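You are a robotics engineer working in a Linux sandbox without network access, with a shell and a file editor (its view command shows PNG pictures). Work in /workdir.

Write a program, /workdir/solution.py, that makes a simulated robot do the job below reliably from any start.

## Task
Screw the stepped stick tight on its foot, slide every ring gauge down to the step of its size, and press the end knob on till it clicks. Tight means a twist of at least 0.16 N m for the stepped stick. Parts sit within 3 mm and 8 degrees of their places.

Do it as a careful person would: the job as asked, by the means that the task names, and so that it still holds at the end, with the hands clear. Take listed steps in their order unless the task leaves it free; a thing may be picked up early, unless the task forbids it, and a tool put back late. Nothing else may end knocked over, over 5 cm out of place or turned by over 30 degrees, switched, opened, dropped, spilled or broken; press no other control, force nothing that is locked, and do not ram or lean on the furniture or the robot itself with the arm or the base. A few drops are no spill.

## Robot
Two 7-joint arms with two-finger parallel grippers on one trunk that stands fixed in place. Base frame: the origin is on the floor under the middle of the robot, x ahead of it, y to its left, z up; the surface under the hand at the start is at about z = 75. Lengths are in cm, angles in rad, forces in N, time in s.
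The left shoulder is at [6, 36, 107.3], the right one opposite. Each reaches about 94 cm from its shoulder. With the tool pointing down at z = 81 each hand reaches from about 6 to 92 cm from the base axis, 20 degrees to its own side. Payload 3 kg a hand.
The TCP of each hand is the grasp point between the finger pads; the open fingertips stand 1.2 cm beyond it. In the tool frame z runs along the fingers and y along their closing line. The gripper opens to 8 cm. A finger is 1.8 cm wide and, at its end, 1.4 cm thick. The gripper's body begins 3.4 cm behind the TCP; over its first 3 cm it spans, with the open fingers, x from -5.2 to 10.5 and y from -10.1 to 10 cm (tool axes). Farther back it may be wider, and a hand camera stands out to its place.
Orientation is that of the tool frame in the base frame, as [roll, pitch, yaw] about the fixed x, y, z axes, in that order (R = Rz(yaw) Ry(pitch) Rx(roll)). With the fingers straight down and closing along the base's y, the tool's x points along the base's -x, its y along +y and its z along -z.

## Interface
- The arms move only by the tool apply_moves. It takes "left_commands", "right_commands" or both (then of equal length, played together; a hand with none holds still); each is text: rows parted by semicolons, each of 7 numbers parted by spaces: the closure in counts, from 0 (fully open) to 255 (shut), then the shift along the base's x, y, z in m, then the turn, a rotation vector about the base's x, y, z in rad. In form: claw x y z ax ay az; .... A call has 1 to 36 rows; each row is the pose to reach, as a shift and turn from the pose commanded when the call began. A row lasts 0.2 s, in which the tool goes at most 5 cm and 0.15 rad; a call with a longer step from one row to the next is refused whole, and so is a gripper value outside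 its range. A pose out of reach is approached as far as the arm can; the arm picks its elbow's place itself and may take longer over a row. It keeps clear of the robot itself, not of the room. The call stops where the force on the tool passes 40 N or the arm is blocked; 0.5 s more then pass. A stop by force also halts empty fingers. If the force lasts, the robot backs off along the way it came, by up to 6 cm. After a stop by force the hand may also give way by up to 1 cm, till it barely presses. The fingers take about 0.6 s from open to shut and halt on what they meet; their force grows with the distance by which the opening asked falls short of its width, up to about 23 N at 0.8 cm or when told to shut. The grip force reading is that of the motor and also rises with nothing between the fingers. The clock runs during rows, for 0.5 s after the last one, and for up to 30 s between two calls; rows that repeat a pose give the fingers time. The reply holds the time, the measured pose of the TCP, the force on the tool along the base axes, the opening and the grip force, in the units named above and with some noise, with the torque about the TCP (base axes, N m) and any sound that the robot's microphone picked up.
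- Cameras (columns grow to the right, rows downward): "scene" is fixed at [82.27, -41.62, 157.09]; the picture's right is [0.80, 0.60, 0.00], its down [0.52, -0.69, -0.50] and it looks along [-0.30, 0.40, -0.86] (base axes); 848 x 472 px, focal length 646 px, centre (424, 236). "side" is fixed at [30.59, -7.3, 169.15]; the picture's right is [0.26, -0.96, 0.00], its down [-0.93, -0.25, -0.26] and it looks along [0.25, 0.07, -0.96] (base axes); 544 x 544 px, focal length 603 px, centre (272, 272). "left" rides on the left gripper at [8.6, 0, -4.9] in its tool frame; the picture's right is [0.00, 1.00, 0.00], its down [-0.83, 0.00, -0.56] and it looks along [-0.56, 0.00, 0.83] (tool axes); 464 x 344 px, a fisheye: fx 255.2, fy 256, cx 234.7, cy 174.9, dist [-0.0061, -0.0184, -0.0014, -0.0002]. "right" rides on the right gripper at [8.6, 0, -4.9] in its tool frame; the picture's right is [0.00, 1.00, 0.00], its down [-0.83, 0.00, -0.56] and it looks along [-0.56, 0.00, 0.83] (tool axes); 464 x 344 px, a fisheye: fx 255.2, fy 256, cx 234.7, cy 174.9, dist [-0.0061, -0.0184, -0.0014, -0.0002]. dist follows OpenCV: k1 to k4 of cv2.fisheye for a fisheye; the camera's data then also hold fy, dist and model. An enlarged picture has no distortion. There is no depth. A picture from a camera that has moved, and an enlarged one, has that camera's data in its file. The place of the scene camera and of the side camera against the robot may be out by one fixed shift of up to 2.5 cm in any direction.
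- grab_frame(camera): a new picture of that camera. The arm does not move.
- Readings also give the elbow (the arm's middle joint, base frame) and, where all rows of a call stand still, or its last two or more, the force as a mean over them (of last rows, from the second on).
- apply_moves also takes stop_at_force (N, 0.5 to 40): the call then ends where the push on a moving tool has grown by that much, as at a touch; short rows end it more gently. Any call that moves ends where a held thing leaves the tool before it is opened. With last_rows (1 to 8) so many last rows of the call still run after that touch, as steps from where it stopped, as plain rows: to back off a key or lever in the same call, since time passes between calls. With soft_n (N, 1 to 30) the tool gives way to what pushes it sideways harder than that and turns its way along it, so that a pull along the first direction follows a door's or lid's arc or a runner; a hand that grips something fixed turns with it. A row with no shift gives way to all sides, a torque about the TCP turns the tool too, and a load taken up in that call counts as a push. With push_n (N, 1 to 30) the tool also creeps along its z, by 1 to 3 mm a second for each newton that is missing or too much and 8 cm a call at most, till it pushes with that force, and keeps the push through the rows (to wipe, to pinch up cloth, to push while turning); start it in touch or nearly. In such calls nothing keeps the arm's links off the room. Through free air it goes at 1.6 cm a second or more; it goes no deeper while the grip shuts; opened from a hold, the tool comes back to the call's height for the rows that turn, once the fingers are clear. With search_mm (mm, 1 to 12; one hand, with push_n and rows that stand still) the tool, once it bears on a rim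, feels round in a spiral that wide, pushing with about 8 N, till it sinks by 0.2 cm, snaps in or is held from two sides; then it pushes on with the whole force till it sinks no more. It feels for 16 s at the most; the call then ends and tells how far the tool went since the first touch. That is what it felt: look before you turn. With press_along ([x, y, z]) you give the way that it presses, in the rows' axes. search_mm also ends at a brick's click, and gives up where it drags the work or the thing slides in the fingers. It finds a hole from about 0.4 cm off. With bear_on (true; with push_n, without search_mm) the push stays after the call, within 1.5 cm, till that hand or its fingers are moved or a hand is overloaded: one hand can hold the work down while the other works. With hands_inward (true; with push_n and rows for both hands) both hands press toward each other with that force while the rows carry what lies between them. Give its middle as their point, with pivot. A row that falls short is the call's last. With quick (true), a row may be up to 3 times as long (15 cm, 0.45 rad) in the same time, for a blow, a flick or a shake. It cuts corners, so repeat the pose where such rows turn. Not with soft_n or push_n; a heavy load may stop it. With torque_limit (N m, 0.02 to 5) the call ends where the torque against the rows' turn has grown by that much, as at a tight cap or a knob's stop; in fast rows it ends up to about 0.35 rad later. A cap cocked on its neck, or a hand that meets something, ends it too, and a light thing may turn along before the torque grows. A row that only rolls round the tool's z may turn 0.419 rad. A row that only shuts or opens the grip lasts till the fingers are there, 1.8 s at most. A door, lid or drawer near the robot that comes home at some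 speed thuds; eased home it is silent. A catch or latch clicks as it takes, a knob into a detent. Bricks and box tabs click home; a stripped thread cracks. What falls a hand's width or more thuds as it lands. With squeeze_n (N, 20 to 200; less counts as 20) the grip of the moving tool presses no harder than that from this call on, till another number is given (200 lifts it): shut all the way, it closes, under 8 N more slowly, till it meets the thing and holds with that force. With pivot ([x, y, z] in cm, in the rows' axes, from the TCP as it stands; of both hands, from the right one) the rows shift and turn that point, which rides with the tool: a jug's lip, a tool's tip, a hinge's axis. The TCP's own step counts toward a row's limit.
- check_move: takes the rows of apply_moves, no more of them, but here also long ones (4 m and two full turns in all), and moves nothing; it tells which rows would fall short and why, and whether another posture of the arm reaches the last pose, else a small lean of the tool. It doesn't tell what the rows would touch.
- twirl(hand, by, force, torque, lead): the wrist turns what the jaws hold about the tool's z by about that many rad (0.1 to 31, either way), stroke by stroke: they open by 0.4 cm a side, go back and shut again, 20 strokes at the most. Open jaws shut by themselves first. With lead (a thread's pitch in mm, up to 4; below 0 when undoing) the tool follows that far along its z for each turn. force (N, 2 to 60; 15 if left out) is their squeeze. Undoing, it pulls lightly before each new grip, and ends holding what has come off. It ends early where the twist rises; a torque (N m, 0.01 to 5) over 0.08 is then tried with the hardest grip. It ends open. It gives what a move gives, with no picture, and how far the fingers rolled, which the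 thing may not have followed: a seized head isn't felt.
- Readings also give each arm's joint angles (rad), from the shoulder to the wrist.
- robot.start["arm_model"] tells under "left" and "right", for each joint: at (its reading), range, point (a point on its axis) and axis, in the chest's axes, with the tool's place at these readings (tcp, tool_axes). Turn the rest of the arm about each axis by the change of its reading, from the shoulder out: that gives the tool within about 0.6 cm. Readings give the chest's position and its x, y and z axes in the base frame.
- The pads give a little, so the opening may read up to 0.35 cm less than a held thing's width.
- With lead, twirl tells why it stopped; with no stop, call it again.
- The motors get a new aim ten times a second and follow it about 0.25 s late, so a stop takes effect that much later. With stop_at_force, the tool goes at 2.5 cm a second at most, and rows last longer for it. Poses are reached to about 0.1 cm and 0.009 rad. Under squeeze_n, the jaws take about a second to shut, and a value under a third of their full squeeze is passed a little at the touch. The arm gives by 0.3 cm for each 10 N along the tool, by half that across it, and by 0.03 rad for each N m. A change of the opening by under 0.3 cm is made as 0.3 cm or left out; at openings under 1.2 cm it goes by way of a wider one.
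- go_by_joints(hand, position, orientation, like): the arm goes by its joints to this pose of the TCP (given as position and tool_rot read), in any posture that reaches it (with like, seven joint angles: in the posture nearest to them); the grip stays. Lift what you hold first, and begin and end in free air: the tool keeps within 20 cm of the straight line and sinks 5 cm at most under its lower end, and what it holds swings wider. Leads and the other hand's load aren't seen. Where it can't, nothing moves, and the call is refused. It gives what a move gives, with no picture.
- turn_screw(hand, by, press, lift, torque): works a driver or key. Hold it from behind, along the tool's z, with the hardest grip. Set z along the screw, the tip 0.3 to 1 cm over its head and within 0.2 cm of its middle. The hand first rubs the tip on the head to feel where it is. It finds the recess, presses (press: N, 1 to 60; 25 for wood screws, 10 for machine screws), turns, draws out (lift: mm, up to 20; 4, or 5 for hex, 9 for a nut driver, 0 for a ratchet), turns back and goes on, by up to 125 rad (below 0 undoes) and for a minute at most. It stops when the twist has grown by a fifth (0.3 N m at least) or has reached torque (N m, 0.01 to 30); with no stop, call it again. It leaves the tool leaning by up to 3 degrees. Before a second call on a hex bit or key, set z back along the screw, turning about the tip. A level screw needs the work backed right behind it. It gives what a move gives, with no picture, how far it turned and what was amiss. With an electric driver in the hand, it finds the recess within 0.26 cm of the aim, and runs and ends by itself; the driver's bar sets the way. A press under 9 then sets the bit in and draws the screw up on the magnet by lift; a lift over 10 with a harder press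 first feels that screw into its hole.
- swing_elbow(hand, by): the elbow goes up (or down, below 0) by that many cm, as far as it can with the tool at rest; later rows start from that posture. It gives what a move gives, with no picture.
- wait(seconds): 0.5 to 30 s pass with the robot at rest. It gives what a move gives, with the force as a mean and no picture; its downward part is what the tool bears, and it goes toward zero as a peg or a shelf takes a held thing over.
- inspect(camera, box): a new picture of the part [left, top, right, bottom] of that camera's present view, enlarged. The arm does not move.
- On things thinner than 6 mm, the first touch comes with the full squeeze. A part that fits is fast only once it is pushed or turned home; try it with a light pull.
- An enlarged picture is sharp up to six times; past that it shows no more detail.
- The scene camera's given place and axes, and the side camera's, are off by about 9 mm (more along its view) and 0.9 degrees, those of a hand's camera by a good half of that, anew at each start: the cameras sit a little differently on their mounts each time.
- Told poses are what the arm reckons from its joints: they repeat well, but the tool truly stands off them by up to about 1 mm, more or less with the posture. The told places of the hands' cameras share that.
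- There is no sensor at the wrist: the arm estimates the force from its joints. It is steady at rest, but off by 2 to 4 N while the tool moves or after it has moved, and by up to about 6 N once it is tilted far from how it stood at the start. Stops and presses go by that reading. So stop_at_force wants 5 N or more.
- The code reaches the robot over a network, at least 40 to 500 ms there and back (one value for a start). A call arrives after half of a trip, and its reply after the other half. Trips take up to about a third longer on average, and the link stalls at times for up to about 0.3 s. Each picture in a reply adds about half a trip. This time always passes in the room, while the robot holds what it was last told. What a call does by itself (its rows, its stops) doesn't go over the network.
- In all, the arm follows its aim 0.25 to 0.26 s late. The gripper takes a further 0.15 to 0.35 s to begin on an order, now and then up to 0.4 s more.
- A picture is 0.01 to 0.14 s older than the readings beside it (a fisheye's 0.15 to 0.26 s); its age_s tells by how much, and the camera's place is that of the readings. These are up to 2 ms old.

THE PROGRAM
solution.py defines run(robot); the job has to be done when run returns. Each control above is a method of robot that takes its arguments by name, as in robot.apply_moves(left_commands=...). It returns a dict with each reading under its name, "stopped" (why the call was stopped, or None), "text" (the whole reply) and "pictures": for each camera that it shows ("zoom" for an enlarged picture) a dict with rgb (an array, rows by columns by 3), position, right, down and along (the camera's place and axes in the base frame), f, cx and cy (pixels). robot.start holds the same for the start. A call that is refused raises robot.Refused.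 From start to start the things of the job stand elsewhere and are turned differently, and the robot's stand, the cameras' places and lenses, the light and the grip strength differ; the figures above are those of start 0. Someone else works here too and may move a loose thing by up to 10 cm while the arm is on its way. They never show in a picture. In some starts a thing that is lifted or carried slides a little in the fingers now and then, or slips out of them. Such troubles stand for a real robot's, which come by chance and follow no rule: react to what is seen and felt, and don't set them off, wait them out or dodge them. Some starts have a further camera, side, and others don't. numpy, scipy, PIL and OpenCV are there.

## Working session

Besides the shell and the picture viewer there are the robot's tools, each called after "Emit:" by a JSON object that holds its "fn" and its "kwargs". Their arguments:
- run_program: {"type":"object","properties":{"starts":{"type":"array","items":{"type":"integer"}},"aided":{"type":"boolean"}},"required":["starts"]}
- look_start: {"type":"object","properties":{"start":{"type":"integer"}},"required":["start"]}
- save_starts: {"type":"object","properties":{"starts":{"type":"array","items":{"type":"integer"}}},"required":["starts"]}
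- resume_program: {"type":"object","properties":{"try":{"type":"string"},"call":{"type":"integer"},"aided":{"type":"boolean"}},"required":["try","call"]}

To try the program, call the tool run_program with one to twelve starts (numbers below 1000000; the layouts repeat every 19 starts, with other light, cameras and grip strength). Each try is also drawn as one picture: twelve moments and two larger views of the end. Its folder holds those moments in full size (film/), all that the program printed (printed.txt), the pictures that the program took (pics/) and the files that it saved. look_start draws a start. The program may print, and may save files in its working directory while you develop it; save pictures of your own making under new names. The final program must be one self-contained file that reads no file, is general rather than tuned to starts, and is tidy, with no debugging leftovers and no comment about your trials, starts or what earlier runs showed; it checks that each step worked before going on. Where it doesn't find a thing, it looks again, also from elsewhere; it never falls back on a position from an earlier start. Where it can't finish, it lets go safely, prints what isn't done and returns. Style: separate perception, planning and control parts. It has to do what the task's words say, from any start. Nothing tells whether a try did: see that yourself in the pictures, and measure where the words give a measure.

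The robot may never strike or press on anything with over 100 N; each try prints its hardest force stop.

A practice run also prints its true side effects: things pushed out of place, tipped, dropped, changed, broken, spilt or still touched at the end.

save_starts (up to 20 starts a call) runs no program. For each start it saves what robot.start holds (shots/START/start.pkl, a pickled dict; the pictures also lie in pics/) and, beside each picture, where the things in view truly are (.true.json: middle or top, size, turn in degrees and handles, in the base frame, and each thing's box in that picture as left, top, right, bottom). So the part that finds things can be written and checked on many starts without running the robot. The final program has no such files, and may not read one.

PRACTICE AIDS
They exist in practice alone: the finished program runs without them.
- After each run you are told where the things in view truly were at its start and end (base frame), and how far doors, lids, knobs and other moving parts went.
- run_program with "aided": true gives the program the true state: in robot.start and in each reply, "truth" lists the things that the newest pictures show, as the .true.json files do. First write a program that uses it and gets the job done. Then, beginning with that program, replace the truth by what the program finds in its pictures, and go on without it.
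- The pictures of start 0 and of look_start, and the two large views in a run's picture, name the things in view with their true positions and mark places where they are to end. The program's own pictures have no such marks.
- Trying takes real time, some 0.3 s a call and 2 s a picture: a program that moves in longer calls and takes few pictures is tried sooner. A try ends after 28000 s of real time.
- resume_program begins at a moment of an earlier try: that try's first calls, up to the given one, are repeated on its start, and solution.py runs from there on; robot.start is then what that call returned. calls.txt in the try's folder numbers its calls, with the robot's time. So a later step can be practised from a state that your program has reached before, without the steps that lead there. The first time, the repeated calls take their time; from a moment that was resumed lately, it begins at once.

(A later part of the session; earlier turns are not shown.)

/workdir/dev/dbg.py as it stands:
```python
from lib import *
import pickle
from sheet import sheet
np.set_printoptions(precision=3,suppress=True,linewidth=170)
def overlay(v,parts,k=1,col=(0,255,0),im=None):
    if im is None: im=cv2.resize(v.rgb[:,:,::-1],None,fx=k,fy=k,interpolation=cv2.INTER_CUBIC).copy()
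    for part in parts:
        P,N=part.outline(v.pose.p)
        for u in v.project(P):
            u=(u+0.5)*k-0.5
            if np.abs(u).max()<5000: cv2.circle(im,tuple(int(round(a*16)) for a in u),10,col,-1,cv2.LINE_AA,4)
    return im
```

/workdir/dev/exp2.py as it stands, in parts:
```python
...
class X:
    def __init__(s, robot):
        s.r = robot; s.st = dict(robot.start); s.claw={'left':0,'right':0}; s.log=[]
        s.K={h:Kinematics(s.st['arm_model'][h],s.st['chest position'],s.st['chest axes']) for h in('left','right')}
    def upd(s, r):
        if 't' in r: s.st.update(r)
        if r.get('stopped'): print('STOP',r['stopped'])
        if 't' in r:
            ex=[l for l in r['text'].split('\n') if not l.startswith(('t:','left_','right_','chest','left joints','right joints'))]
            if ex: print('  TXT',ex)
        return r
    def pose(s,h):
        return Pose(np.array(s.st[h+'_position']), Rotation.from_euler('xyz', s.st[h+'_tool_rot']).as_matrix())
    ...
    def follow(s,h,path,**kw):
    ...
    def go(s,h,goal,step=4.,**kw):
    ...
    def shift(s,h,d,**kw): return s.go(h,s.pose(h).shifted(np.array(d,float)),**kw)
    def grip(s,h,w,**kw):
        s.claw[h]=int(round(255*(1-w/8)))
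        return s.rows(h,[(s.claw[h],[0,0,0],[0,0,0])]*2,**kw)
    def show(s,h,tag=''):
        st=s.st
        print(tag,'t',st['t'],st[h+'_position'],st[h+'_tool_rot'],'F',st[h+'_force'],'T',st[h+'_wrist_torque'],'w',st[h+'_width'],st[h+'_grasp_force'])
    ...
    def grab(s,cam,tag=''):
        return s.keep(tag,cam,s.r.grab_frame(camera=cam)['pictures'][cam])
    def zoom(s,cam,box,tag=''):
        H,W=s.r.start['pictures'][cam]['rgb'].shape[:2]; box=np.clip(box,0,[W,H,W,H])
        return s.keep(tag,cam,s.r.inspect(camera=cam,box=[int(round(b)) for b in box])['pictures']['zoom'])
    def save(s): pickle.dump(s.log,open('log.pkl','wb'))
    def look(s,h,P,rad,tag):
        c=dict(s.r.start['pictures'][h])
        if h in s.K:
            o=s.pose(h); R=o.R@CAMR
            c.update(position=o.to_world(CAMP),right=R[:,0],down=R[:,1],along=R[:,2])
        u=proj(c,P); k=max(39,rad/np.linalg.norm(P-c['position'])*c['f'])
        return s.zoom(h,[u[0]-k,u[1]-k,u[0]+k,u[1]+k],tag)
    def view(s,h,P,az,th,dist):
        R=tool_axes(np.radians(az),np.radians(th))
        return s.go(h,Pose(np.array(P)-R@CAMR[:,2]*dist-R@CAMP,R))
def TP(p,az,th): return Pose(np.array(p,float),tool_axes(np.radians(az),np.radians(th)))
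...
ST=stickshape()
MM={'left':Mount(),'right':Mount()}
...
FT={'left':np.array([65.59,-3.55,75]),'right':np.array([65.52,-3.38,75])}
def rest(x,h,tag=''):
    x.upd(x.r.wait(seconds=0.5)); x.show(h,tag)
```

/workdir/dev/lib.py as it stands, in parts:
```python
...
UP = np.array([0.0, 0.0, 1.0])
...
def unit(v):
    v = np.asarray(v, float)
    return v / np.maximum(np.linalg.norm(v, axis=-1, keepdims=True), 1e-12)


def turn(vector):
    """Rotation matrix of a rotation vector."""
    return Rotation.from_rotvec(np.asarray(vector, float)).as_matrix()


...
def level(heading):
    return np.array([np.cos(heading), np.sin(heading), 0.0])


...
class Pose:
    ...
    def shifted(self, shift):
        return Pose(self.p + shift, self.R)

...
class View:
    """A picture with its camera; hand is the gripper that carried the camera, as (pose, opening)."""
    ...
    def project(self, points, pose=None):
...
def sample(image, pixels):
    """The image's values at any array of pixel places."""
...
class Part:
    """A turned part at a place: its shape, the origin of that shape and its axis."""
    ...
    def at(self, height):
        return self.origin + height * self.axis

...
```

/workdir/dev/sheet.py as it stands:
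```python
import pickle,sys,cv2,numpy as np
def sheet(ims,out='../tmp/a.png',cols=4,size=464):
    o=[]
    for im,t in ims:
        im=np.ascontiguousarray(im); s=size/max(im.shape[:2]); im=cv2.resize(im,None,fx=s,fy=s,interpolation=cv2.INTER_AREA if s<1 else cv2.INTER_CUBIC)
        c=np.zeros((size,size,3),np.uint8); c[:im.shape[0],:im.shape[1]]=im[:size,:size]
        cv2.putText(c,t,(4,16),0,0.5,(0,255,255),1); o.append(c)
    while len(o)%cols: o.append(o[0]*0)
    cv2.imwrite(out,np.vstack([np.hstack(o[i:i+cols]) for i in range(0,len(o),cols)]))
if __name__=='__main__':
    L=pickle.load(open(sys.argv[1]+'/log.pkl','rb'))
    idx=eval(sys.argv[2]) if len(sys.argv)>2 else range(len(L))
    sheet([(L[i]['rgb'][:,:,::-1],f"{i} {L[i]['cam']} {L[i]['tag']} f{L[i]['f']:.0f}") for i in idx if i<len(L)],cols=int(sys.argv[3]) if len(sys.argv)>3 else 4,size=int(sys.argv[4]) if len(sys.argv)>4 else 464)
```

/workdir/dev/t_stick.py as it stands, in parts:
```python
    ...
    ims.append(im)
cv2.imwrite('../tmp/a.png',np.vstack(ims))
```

View /workdir/tmp/a.png

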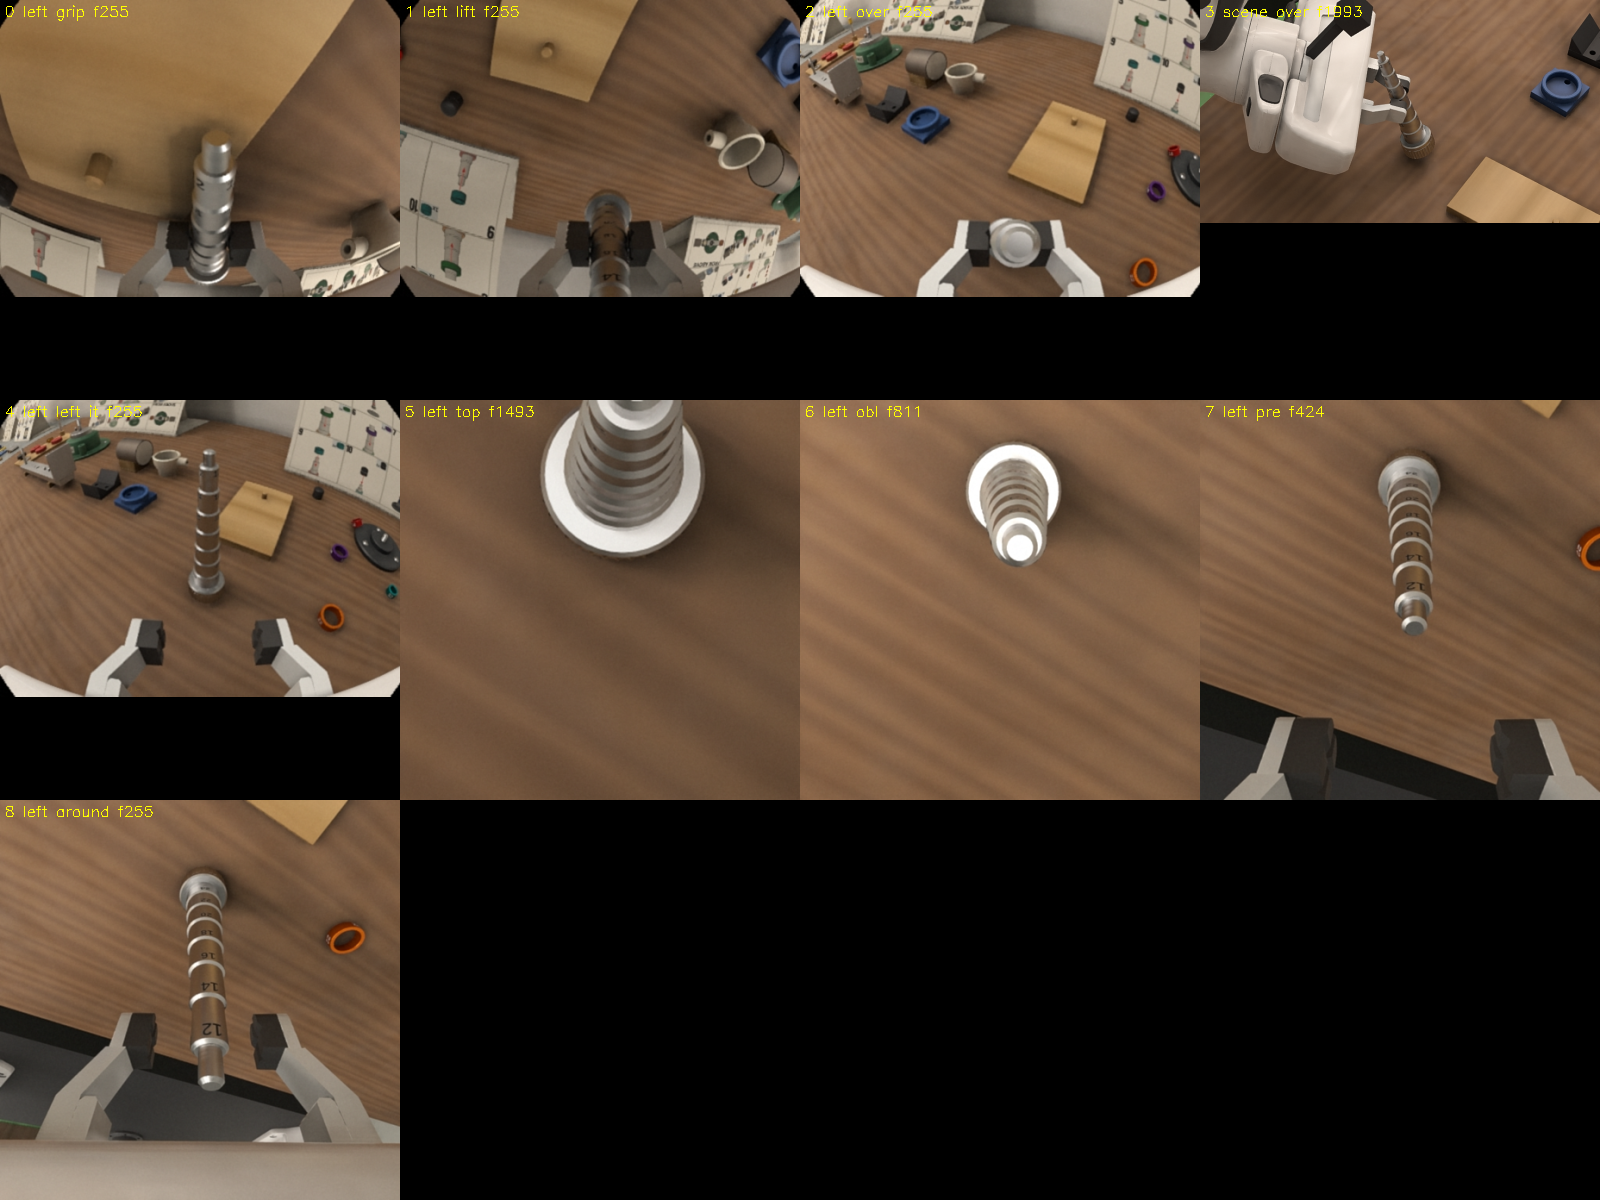

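```bash
cd /workdir/dev; cat > e4.py <<'EOF'
def run(robot):
    x=X(robot); h='left'
    try:
        x.go('right',TP([38,-33,105],180,0))
        a=unit(-level(np.radians(23.5))+[0,0,-0.02]); st=Part(ST,np.array([67.38,21.85,76.62])-6.95*a,a)
        G=st.at(12.5); print(G)
        g=TP([G[0],G[1],77.3],23.5,0)
        x.grip(h,3.0); x.go(h,g.shifted(UP*6)); rest(x,h,'above'); x.grab(h,'above')
        x.go(h,g,step=1.0); rest(x,h,'down')
        x.grip(h,0); x.show(h,'grip'); x.grab(h,'grip')
        side=unit(np.cross(a,UP)); up=np.cross(side,a); C=st.origin-1.7*up
        def arc(t): return Pose(C+turn(side*np.radians(t))@(G-C)+(g.p-G),g.R)
        print(arc(45).p)
        x.follow(h,[arc(t) for t in range(4,41,4)]); rest(x,h,'40'); x.grab(h,'40'); x.look('scene',C+UP*7,12,'40')
        x.follow(h,[arc(t) for t in range(44,81,4)]); rest(x,h,'80'); x.grab(h,'80'); x.look('scene',C+UP*7,12,'80')
        x.shift(h,[0,0,5],step=1.5); rest(x,h,'lift'); x.grab(h,'lift'); x.look('scene',C+UP*10,12,'lift')
        p=x.pose(h).p
        x.go(h,TP([45,15,p[2]],23.5,0)); rest(x,h,'there'); x.grab(h,'there'); x.look('scene',np.array([45,15,85]),12,'there')
        x.go(h,TP([45,15,86],23.5,0),step=0.4,stop_at_force=5); rest(x,h,'touch'); x.grab(h,'touch')
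        x.grip(h,3.0); rest(x,h,'open'); x.grab(h,'open'); x.look(h,np.array([45,15,83]),5,'open')
        for t in x.st['truth']: 
            if 'stick' in t['name']: print(t)
    finally: x.save()
EOF
cat lib.py exp2.py e4.py > ../solution.py
```

```text
(no output)
```

Emit:
{"fn": "run_program", "kwargs": {"starts": [0], "aided": true}}

```text
start 0: the program ran to its end; ended at 40 s after 32 calls; force stops 0; side effects: none; picture: runs/010_start0/film.png
truly, at the start (base frame, cm): blue ring gauge middle [50.5, -13.8, 75.4], turned -95.0 degrees; orange ring gauge middle [49.8, 3.5, 75.4], turned -21.0 degrees; green ring gauge middle [73.9, -21.5, 75.4], turned -85.0 degrees; purple ring gauge middle [59.6, 3.8, 75.4], turned -52.0 degrees; yellow ring gauge middle [74.7, -12.7, 75.4], turned 111.0 degrees; red ring gauge middle [67.7, 1.1, 76.0], turned -16.0 degrees; teal ring gauge middle [57.2, -5.3, 75.4], turned 13.0 degrees; stepped stick middle [67.3, 21.9, 76.6], turned 115.0 degrees; end knob middle [72.0, 8.5, 75.9], turned 79.0 degrees; stick board middle [60.7, 15.8, 76.0], turned -90.0 degrees; crucible middle [64.6, 33.3, 76.8], turned -80.0 degrees; gauge board middle [63.5, -20.5, 75.8], turned -90.0 degrees; gauge leaflet middle [87.9, -4.7, 88.3], turned -89.0 degrees; crucible carriage middle [55.0, 33.0, 75.9], turned -93.0 degrees; plaster flask middle [64.5, 42.0, 78.3], turned -90.0 degrees; flask chock middle [64.5, 42.0, 76.2], turned -90.0 degrees
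truly, at the end (base frame, cm): blue ring gauge middle [50.5, -13.8, 75.4], turned -95.0 degrees; orange ring gauge middle [49.8, 3.5, 75.4], turned -21.0 degrees; green ring gauge middle [73.9, -21.5, 75.4], turned -85.0 degrees; purple ring gauge middle [59.6, 3.8, 75.4], turned -52.0 degrees; yellow ring gauge middle [74.7, -12.7, 75.4], turned 111.0 degrees; red ring gauge middle [67.7, 1.1, 76.0], turned -16.0 degrees; teal ring gauge middle [57.2, -5.3, 75.4], turned 13.0 degrees; stepped stick middle [44.9, 15.0, 81.9], turned 51.0 degrees; end knob middle [72.0, 8.5, 75.9], turned 79.0 degrees; stick board middle [60.7, 15.8, 76.0], turned -90.0 degrees; crucible carriage middle [55.0, 33.0, 75.9], turned -93.0 degrees; crucible middle [64.6, 33.3, 76.8], turned -80.0 degrees; flask cradle middle [55.0, 41.5, 76.3], turned -86.0 degrees; plaster flask middle [64.5, 42.0, 78.3], turned -90.0 degrees; flask chock middle [64.5, 42.0, 76.2], turned -90.0 degrees; gauge board middle [63.5, -20.5, 75.8], turned -90.0 degrees
[62.29133422 19.63738515 76.50902219]
above t 10.1 [62.29, 19.69, 83.28] [-3.138, -0.004, 0.416] F [0.7, 0.9, 0.5] T [-0.07, -0.05, 0.19] w 2.97 0.1
down t 13.6 [62.28, 19.61, 77.32] [-3.14, 0.004, 0.407] F [0.5, 0.4, 0.4] T [-0.06, -0.16, 0.28] w 2.97 0.0
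grip t 15.1 [62.27, 19.62, 77.32] [-3.14, 0.004, 0.409] F [0.0, 0.9, 0.3] T [-0.01, -0.08, 0.29] w 1.09 23.3
[66.59738011 21.50970719 85.7364941 ]
40 t 19.4 [65.82, 21.1, 85.06] [3.137, -0.002, 0.407] F [0.1, 0.6, 0.1] T [-0.15, 0.18, -0.13] w 1.11 23.2
80 t 24.0 [73.12, 24.41, 88.45] [3.141, -0.002, 0.408] F [1.1, 0.3, 2.6] T [-0.18, -0.13, 0.16] w 1.11 22.7
lift t 27.3 [73.11, 24.44, 93.39] [-3.138, 0.0, 0.409] F [0.3, 0.5, -2.8] T [0.02, 0.1, 0.07] w 1.11 23.3
there t 31.5 [45.03, 15.03, 93.38] [3.14, 0.0, 0.41] F [1.1, 0.8, -2.7] T [-0.09, 0.14, 0.08] w 1.11 23.0
STOP stopped in row 15 (left hand): the force on the tool changed by as much as was asked; the commanded pose now lies on the row's line, as far along as the tool got
  TXT ["stopped in row 15 (left hand): the force on the tool changed by as much as was asked; the commanded pose now lies on the row's line, as far along as the tool got"]
touch t 36.8 [45.02, 14.98, 88.43] [3.14, 0.0, 0.41] F [-0.8, 0.9, -3.3] T [-0.05, -0.14, 0.26] w 1.11 23.4
open t 39.7 [45.02, 14.98, 88.43] [3.14, 0.0, 0.41] F [-1.0, 0.9, 0.5] T [0.0, -0.23, 0.29] w 3.0 0.1
{'name': 'stepped stick', 'centre': [44.9, 15.0, 81.9], 'size': [3.4, 3.4, 13.9], 'yaw': 51.0, 'tilt': 0, 'foot_top_z': [75.0, 88.9]}
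{'name': 'stick board', 'centre': [60.7, 15.8, 76.0], 'size': [8.0, 14.0, 2.0], 'yaw': -90.0, 'tilt': 0, 'foot_top_z': [75.0, 77.0]}
```

```bash
cd /workdir/dev; python3 sheet.py ../runs/010_start0 "range(16)" 5 320; cat ../runs/010_start0/calls.txt | cut -c1-110 | tail -8
```

```text
25 31.9 s inspect
26 35.7 s apply_moves
27 36.8 s wait
28 37.0 s grab_frame
29 38.6 s apply_moves
30 39.7 s wait
31 39.9 s grab_frame
32 40.1 s inspect
```

View /workdir/tmp/a.png

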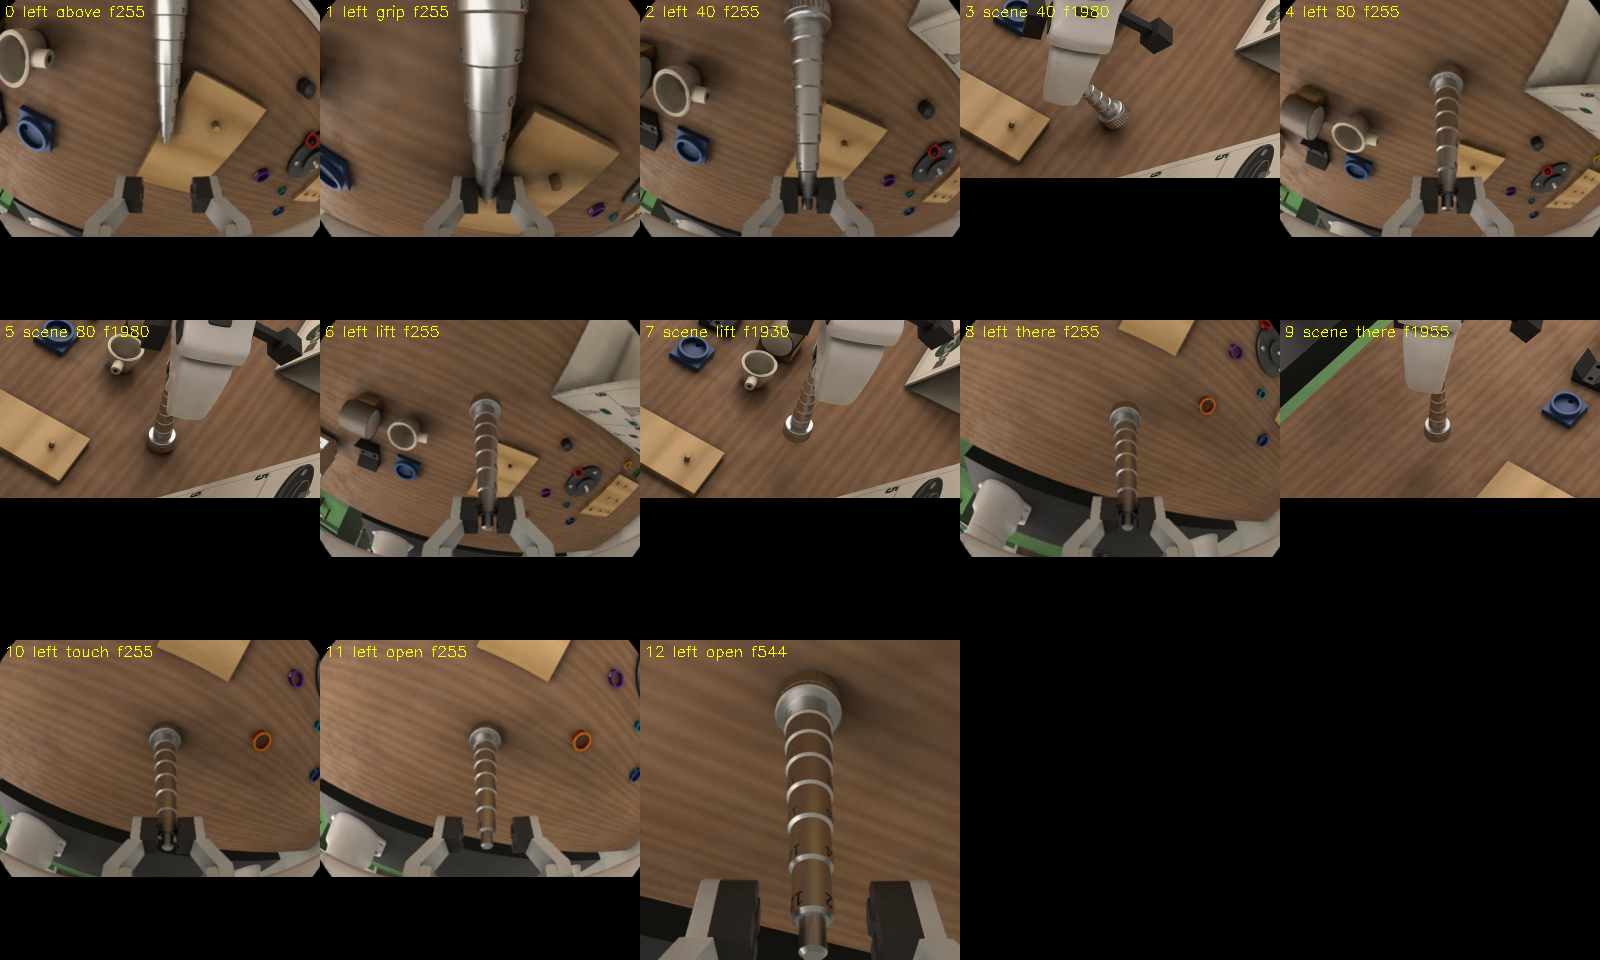

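```bash
cd /workdir/dev; python3 - <<'EOF'
import re
s=open('exp2.py').read()
s=s.replace("s.r = robot; s.st = dict(robot.start);","s.r = robot; s.st = dict(robot.start); print(list(s.st)) if 'arm_model' not in s.st else 0;")
s=s.replace("        s.K={h:","        s.first=pickle.load(open('/workdir/shots/0/start.pkl','rb')); s.st.setdefault('arm_model',s.first['arm_model'])\n        for h in s.claw: s.claw[h]=255 if s.st[h+'_grasp_force']>5 else int(round(255*(1-s.st[h+'_width']/8)))\n        s.K={h:")
s=s.replace("s.r.start['pictures']","s.first['pictures']")
s+='''
def truth(x,*names):
    for t in x.st['truth']:
        if any(n in t['name'] for n in names): print('   ',t)
'''
open('exp2.py','w').write(s)
EOF
cat > e5.py <<'EOF'
def run(robot):
    x=X(robot); h='left'; F=FT[h]
    try:
        x.go(h,TP([44.92,15.0,86.3],23.5,0),step=1); rest(x,h,'around')
        x.grip(h,0); rest(x,h,'grip'); x.look(h,np.array([45,15,81]),5,'grip')
        x.shift(h,[0,0,5],step=2); rest(x,h,'lift'); x.look(h,np.array([45,15,86]),5,'lift')
        x.go(h,TP([F[0],F[1],91.3],23.5,0)); 
        x.go(h,TP([F[0],F[1],89.4],23.5,0),step=1); rest(x,h,'over'); x.look(h,F+UP*3,4,'over'); x.look('scene',F+UP*3,4,'over')
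        x.go(h,TP([F[0],F[1],87.0],23.5,0),step=0.15,stop_at_force=6); x.show(h,'touch'); rest(x,h,'touch'); x.look(h,F+UP*3,4,'touch'); x.look('scene',F+UP*3,4,'touch'); truth(x,'stepped')
        r=x.upd(x.r.twirl(hand=h,by=6.3,force=20,torque=0.22,lead=1.25)); x.show(h,'tw1'); x.look('scene',F+UP*3,4,'tw1'); truth(x,'stepped')
        r=x.upd(x.r.twirl(hand=h,by=6.3,force=20,torque=0.22,lead=1.25)); x.show(h,'tw2'); x.look('scene',F+UP*3,4,'tw2'); truth(x,'stepped')
    finally: x.save()
EOF
cat lib.py exp2.py e5.py > ../solution.py
```

```text
(no output)
```

Emit:
{"fn": "resume_program", "kwargs": {"try": "010_start0", "call": 30, "aided": true}}

```text
start 0: the program ran to its end; ended at 114 s after 21 calls; force stops 0; side effects: none; picture: runs/011_start0/film.png
truly, at the start (base frame, cm): blue ring gauge middle [50.5, -13.8, 75.4], turned -95.0 degrees; orange ring gauge middle [49.8, 3.5, 75.4], turned -21.0 degrees; green ring gauge middle [73.9, -21.5, 75.4], turned -85.0 degrees; purple ring gauge middle [59.6, 3.8, 75.4], turned -52.0 degrees; yellow ring gauge middle [74.7, -12.7, 75.4], turned 111.0 degrees; red ring gauge middle [67.7, 1.1, 76.0], turned -16.0 degrees; teal ring gauge middle [57.2, -5.3, 75.4], turned 13.0 degrees; stepped stick middle [67.3, 21.9, 76.6], turned 115.0 degrees; end knob middle [72.0, 8.5, 75.9], turned 79.0 degrees; stick board middle [60.7, 15.8, 76.0], turned -90.0 degrees; crucible middle [64.6, 33.3, 76.8], turned -80.0 degrees; gauge board middle [63.5, -20.5, 75.8], turned -90.0 degrees; gauge leaflet middle [87.9, -4.7, 88.3], turned -89.0 degrees; crucible carriage middle [55.0, 33.0, 75.9], turned -93.0 degrees; plaster flask middle [64.5, 42.0, 78.3], turned -90.0 degrees; flask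 chock middle [64.5, 42.0, 76.2], turned -90.0 degrees
truly, at the end (base frame, cm): blue ring gauge middle [50.5, -13.8, 75.4], turned -95.0 degrees; orange ring gauge middle [49.8, 3.5, 75.4], turned -21.0 degrees; green ring gauge middle [73.9, -21.5, 75.4], turned -85.0 degrees; purple ring gauge middle [59.6, 3.8, 75.4], turned -52.0 degrees; yellow ring gauge middle [74.7, -12.7, 75.4], turned 111.0 degrees; red ring gauge middle [67.7, 1.1, 76.0], turned -16.0 degrees; teal ring gauge middle [57.2, -5.3, 75.4], turned 13.0 degrees; stepped stick middle [65.5, -3.5, 83.8], turned 50.0 degrees; end knob middle [72.0, 8.5, 75.9], turned 79.0 degrees; gauge board middle [63.5, -20.5, 75.8], turned -90.0 degrees; gauge leaflet middle [87.9, -4.7, 88.3], turned -89.0 degrees; stick board middle [60.7, 15.8, 76.0], turned -90.0 degrees; crucible middle [64.6, 33.3, 76.8], turned -80.0 degrees; crucible carriage middle [55.0, 33.0, 75.9], turned -93.0 degrees
around t 42.4 [44.85, 14.96, 86.33] [3.14, 0.0, 0.41] F [0.6, 0.3, -0.2] T [-0.06, 0.05, 0.1] w 3.0 0.1
grip t 45.2 [44.85, 14.96, 86.33] [3.141, 0.0, 0.41] F [0.8, 0.1, -0.2] T [-0.03, 0.06, 0.09] w 1.3 23.2
lift t 48.1 [44.87, 15.0, 91.27] [3.14, 0.0, 0.41] F [0.4, 0.6, -4.0] T [-0.01, -0.11, -0.02] w 1.3 22.9
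over t 53.1 [65.61, -3.58, 89.45] [3.141, 0.0, 0.41] F [0.9, 0.1, -2.8] T [-0.04, 0.24, 0.25] w 1.3 22.6
STOP stopped in row 7 (left hand): the force on the tool changed by as much as was asked; the commanded pose now lies on the row's line, as far along as the tool got
  TXT ["stopped in row 7 (left hand): the force on the tool changed by as much as was asked; the commanded pose now lies on the row's line, as far along as the tool got"]
touch t 55.8 [65.63, -3.56, 88.94] [3.141, 0.002, 0.41] F [0.4, 1.4, -2.7] T [-0.07, 0.07, 0.21] w 1.3 23.1
touch t 57.0 [65.65, -3.57, 88.99] [3.141, 0.0, 0.41] F [0.8, 1.1, -2.8] T [-0.04, 0.0, 0.23] w 1.3 23.0
    {'name': 'stepped stick', 'centre': [65.7, -3.5, 84.6], 'size': [3.4, 3.4, 13.9], 'yaw': 51.0, 'tilt': 0, 'foot_top_z': [77.7, 91.6]}
  TXT ['fingers rolled: 6.301', 'strokes: 4']
tw1 t 85.2 [65.47, -3.54, 88.82] [3.141, -0.002, 0.388] F [0.5, 1.2, 1.5] T [-0.09, 0.05, 0.0] w 2.2 0.0
    {'name': 'stepped stick', 'centre': [65.5, -3.5, 84.0], 'size': [3.4, 3.4, 13.9], 'yaw': 50.0, 'tilt': 0, 'foot_top_z': [77.0, 90.9]}
  TXT ['fingers rolled: 6.301', 'strokes: 4']
tw2 t 113.3 [65.56, -3.53, 88.64] [-3.138, 0.005, 0.367] F [-0.5, 1.4, 0.2] T [-0.15, 0.04, 0.12] w 2.2 0.0
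    {'name': 'stepped stick', 'centre': [65.5, -3.5, 83.8], 'size': [3.4, 3.4, 13.9], 'yaw': 50.0, 'tilt': 0, 'foot_top_z': [76.9, 90.8]}
```

```bash
cd /workdir/dev; python3 sheet.py ../runs/011_start0 "range(16)" 4 400; cat ../runs/011_start0/calls.txt | cut -c1-110 | tail -8
```

```text
44 55.8 s apply_moves
45 57.0 s wait
46 57.1 s inspect
47 57.4 s inspect
48 85.2 s twirl
49 85.4 s inspect
50 113.3 s twirl
51 113.5 s inspect
```

View /workdir/tmp/a.png

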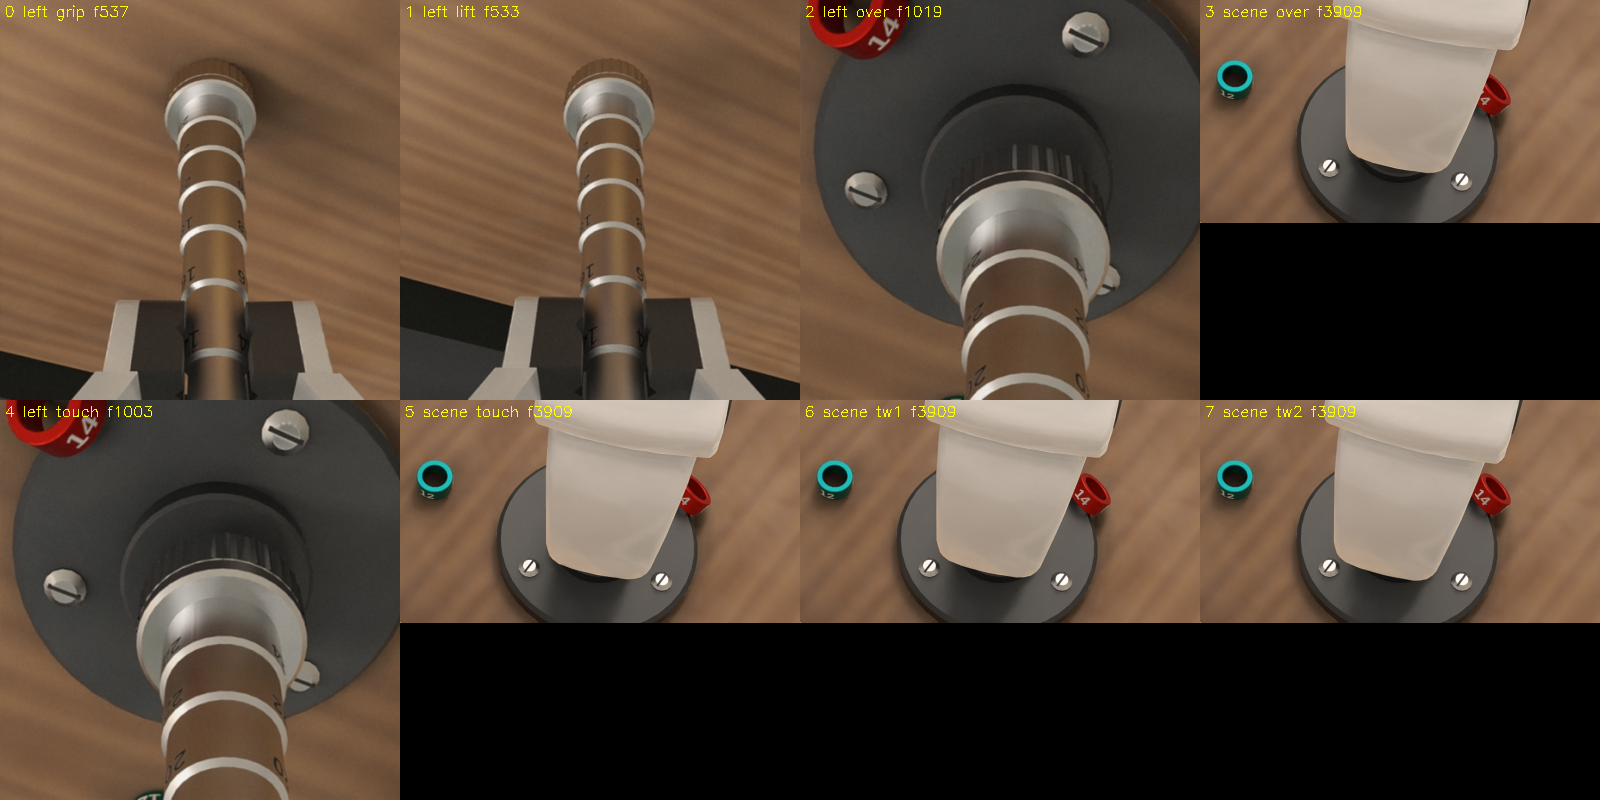

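```bash
cd /workdir/dev; cat > e6.py <<'EOF'
def run(robot):
    x=X(robot); h='left'; F=FT[h]
    try:
        for k in range(3):
            t=time.time()
            r=x.upd(x.r.twirl(hand=h,by=31,force=20,torque=0.22,lead=1.25)); x.show(h,'tw'); x.look(h,F+UP*3,4,'tw'); truth(x,'stepped'); print(r['text'],time.time()-t)
            if r['stopped'] or 'twist' in r['text']: break
        x.grip(h,4); x.shift(h,[0,0,6],step=2)
        for az,th,d in ((23,34,24),(0,60,14),(0,90,14)):
            x.view(h,F+UP*(14 if th<80 else 8),az,th,d); rest(x,h); x.look(h,F+UP*14,2,'tip'); x.look(h,F+UP*2,4,'base'); x.grab(h)
    finally: x.save()
EOF
cat lib.py exp2.py e6.py > ../solution.py
```

```text
(no output)
```

Emit:
{"fn": "resume_program", "kwargs": {"try": "011_start0", "call": 50, "aided": true}}

```text
start 0: the program ran to its end; ended at 198 s after 19 calls; force stops 0; side effects: none; picture: runs/012_start0/film.png
truly, at the start (base frame, cm): blue ring gauge middle [50.5, -13.8, 75.4], turned -95.0 degrees; orange ring gauge middle [49.8, 3.5, 75.4], turned -21.0 degrees; green ring gauge middle [73.9, -21.5, 75.4], turned -85.0 degrees; purple ring gauge middle [59.6, 3.8, 75.4], turned -52.0 degrees; yellow ring gauge middle [74.7, -12.7, 75.4], turned 111.0 degrees; red ring gauge middle [67.7, 1.1, 76.0], turned -16.0 degrees; teal ring gauge middle [57.2, -5.3, 75.4], turned 13.0 degrees; stepped stick middle [67.3, 21.9, 76.6], turned 115.0 degrees; end knob middle [72.0, 8.5, 75.9], turned 79.0 degrees; stick board middle [60.7, 15.8, 76.0], turned -90.0 degrees; crucible middle [64.6, 33.3, 76.8], turned -80.0 degrees; gauge board middle [63.5, -20.5, 75.8], turned -90.0 degrees; gauge leaflet middle [87.9, -4.7, 88.3], turned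 -89.0 degrees; crucible carriage middle [55.0, 33.0, 75.9], turned -93.0 degrees; plaster flask middle [64.5, 42.0, 78.3], turned -90.0 degrees; flask chock middle [64.5, 42.0, 76.2], turned -90.0 degrees
truly, at the end (base frame, cm): blue ring gauge middle [50.5, -13.8, 75.4], turned -95.0 degrees; orange ring gauge middle [49.8, 3.5, 75.4], turned -21.0 degrees; green ring gauge middle [73.9, -21.5, 75.4], turned -85.0 degrees; purple ring gauge middle [59.6, 3.8, 75.4], turned -52.0 degrees; yellow ring gauge middle [74.7, -12.7, 75.4], turned 111.0 degrees; red ring gauge middle [67.7, 1.1, 76.0], turned -16.0 degrees; teal ring gauge middle [57.2, -5.3, 75.4], turned 13.0 degrees; stepped stick middle [65.5, -3.5, 83.6], turned -20.0 degrees; end knob middle [72.0, 8.5, 75.9], turned 79.0 degrees; gauge board middle [63.5, -20.5, 75.8], turned -90.0 degrees; stick board middle [60.7, 15.8, 76.0], turned -90.0 degrees; gauge leaflet middle [87.9, -4.7, 88.3], turned -89.0 degrees; crucible carriage middle [55.0, 33.0, 75.9], turned -93.0 degrees; crucible middle [64.6, 33.3, 76.8], turned -80.0 degrees
STOP it turns too hard, or the strokes slip, at about 0.17 N m
  TXT ['fingers rolled: 14.382', 'strokes: 8', 'stopped: it turns too hard, or the strokes slip, at about 0.17 N m']
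tw t 180.9 [65.52, -3.56, 88.31] [-3.14, 0.009, 1.185] F [0.2, 0.6, 0.3] T [-0.03, -0.08, 0.06] w 2.2 0.1
    {'name': 'stepped stick', 'centre': [65.5, -3.5, 83.6], 'size': [3.4, 3.4, 13.9], 'yaw': -20.0, 'tilt': 0, 'foot_top_z': [76.6, 90.5]}
t: 180.9
left_position: [65.52, -3.56, 88.31]
left_tool_rot: [-3.14, 0.009, 1.185]
left_force: [0.2, 0.6, 0.3]
left_mean force: [0.06, 0.58, 0.4]
left_wrist_torque: [-0.03, -0.08, 0.06]
left_width: 2.2
left_grasp_force: 0.1
left_joint angles: [0.302, 0.757, 0.36, 1.491, -0.291, 0.948, -1.215]
left_elbow: [31.18, 25.11, 124.9]
right_position: [37.99, -32.99, 105.01]
right_tool_rot: [-3.142, 0.0, -3.14]
right_force: [0.8, 0.7, -1.3]
right_mean force: [0.68, 0.7, -1.21]
right_wrist_torque: [-0.15, 0.18, 0.11]
right_width: 7.99
right_grasp_force: 0.0
right_joint angles: [-0.003, -0.716, 0.094, 2.775, 0.07, 1.08, 0.033]
right_elbow: [-8.49, -35.18, 136.5]
chest position: [-0.01, -0.01, 107.31]
chest axes: [[1.0, 0.0, 0.0], [0.0, 1.0, 0.0], [0.0, 0.0, 1.0]]
fingers rolled: 14.382
strokes: 8
stopped: it turns too hard, or the strokes slip, at about 0.17 N m 65.44011735916138
 t 188.6 [61.66, -5.27, 104.08] [-3.14, -0.593, 0.403] F [0.3, 0.6, 1.0] T [0.07, -0.1, 0.08] w 4.0 0.0
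 t 193.1 [59.47, -3.59, 91.73] [3.138, -1.051, 0.002] F [0.7, -1.1, 3.6] T [0.36, 0.31, 0.17] w 4.0 0.1
 t 196.7 [58.91, -3.55, 82.29] [-1.827, -1.569, -1.311] F [0.2, -1.9, 3.3] T [0.31, 0.46, 0.4] w 4.0 0.2
```

```bash
cd /workdir/dev; python3 sheet.py ../runs/012_start0 "range(16)" 4 400; cat ../runs/012_start0/calls.txt | cut -c1-110 | tail -25
```

```text
45 57.0 s wait
46 57.1 s inspect
47 57.4 s inspect
48 85.2 s twirl
49 85.4 s inspect
50 113.3 s twirl
51 180.9 s twirl
52 181.1 s inspect
53 182.8 s apply_moves
54 184.3 s apply_moves
55 187.4 s apply_moves
56 188.6 s wait
57 188.7 s inspect
58 189.0 s inspect
59 189.2 s grab_frame
60 191.9 s apply_moves
61 193.1 s wait
62 193.2 s inspect
63 193.5 s inspect
64 193.8 s grab_frame
65 195.5 s apply_moves
66 196.7 s wait
67 196.9 s inspect
68 197.1 s inspect
69 197.6 s grab_frame
```

View /workdir/tmp/a.png

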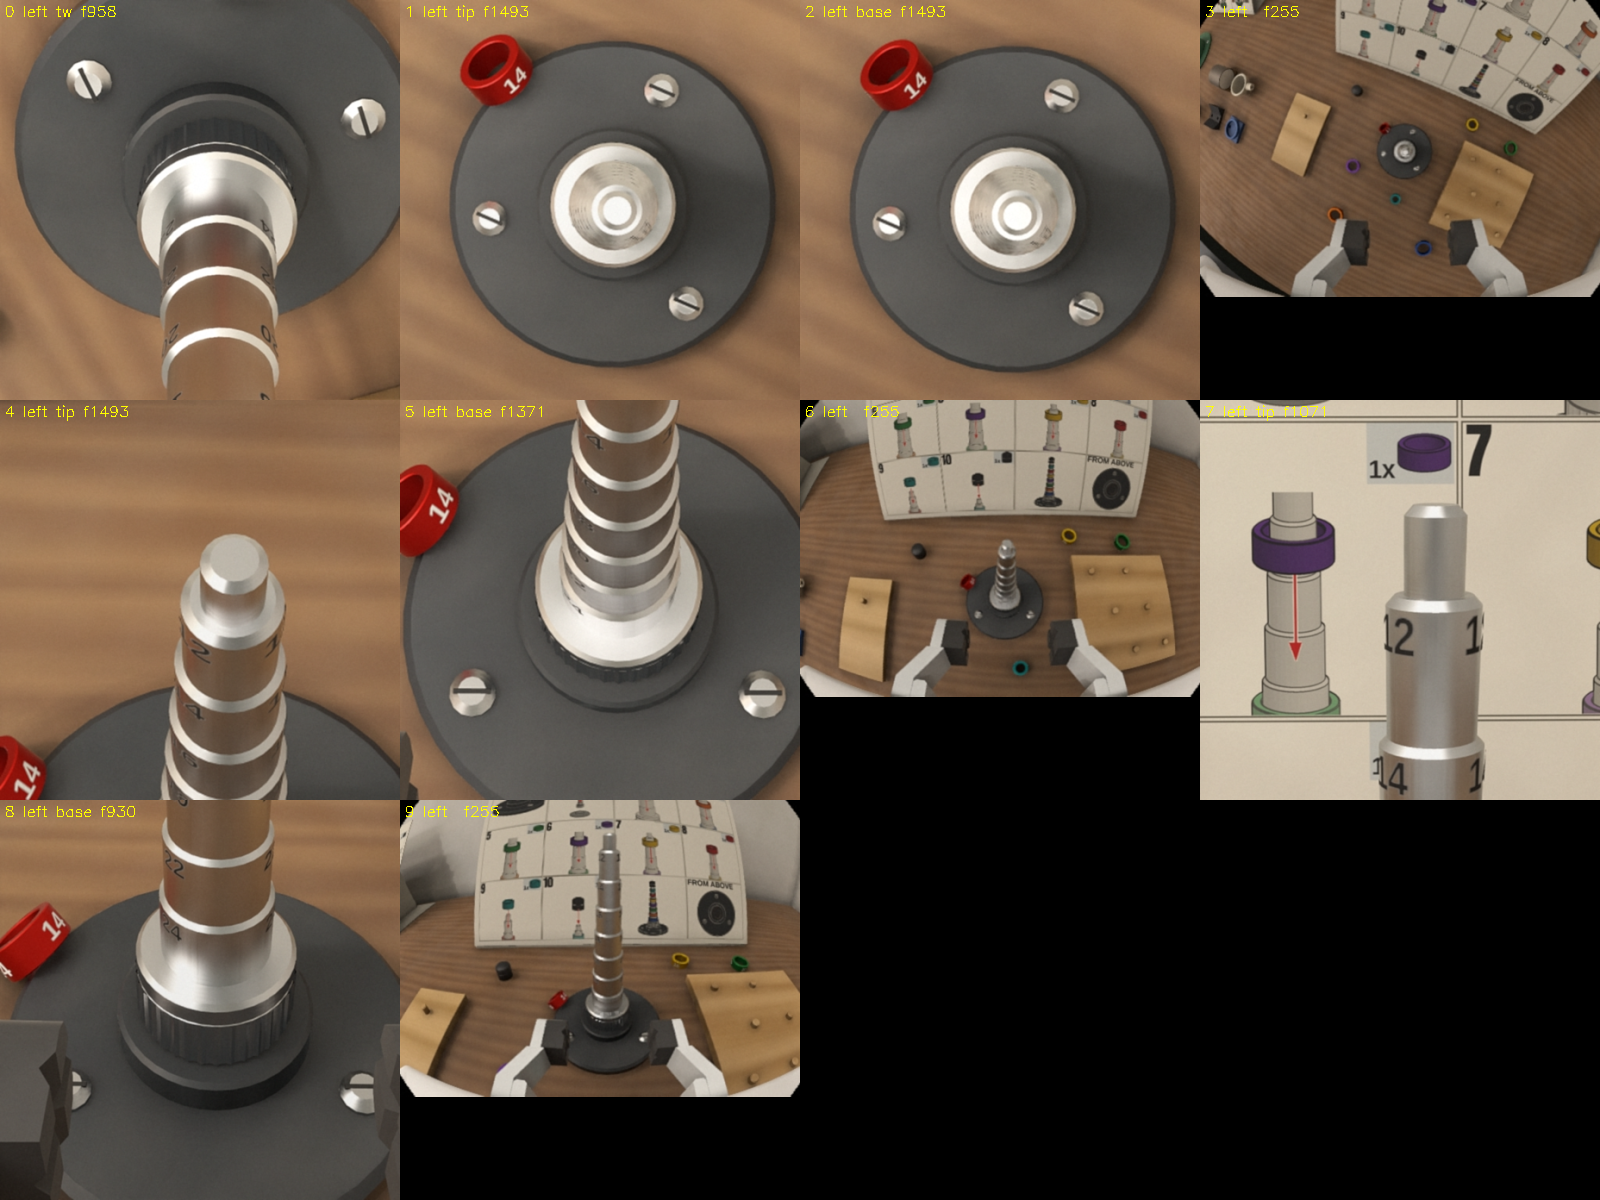

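```bash
cd /workdir/dev; cat > t_shape.py <<'EOF'
from dbg import *
exec(open('exp2.py').read())
L=pickle.load(open('../runs/012_start0/log.pkl','rb'))
F=FT['left']
# unroll: plane through the axis facing the camera
out=[]
for i,(z0,z1) in ((7,(11.5,16.2)),(8,(0,6.5)),(9,(0,16.2))):
    v=View(L[i],MM['left']); e=v.pose.p; t=unit((e-F)*[1,1,0]); b=np.cross(UP,t); print(e-F)
    k=int(900/(z1-z0)); zs=np.linspace(z1,z0,900); ys=np.arange(-250,250)/k
    im=sample(v.rgb,v.project(F+zs[:,None,None]*UP+ys[None,:,None]*b))[:,:,::-1].copy()
    for z in np.arange(np.ceil(z0*2)/2,z1,0.5):
        y=int((z1-z)*k); cv2.line(im,(0,y),(40,y),(0,255,0),1); cv2.putText(im,'%.1f'%z,(42,y+4),0,0.4,(0,255,0))
    cv2.line(im,(250,0),(250,900),(0,255,0),1)
    out.append(im)
cv2.imwrite('../tmp/a.png',np.hstack(out))
EOF
python3 t_shape.py
```

```text
[-11.894   0.244  16.275]
[-11.894   0.244  16.275]
[-11.894   0.234  16.275]
```

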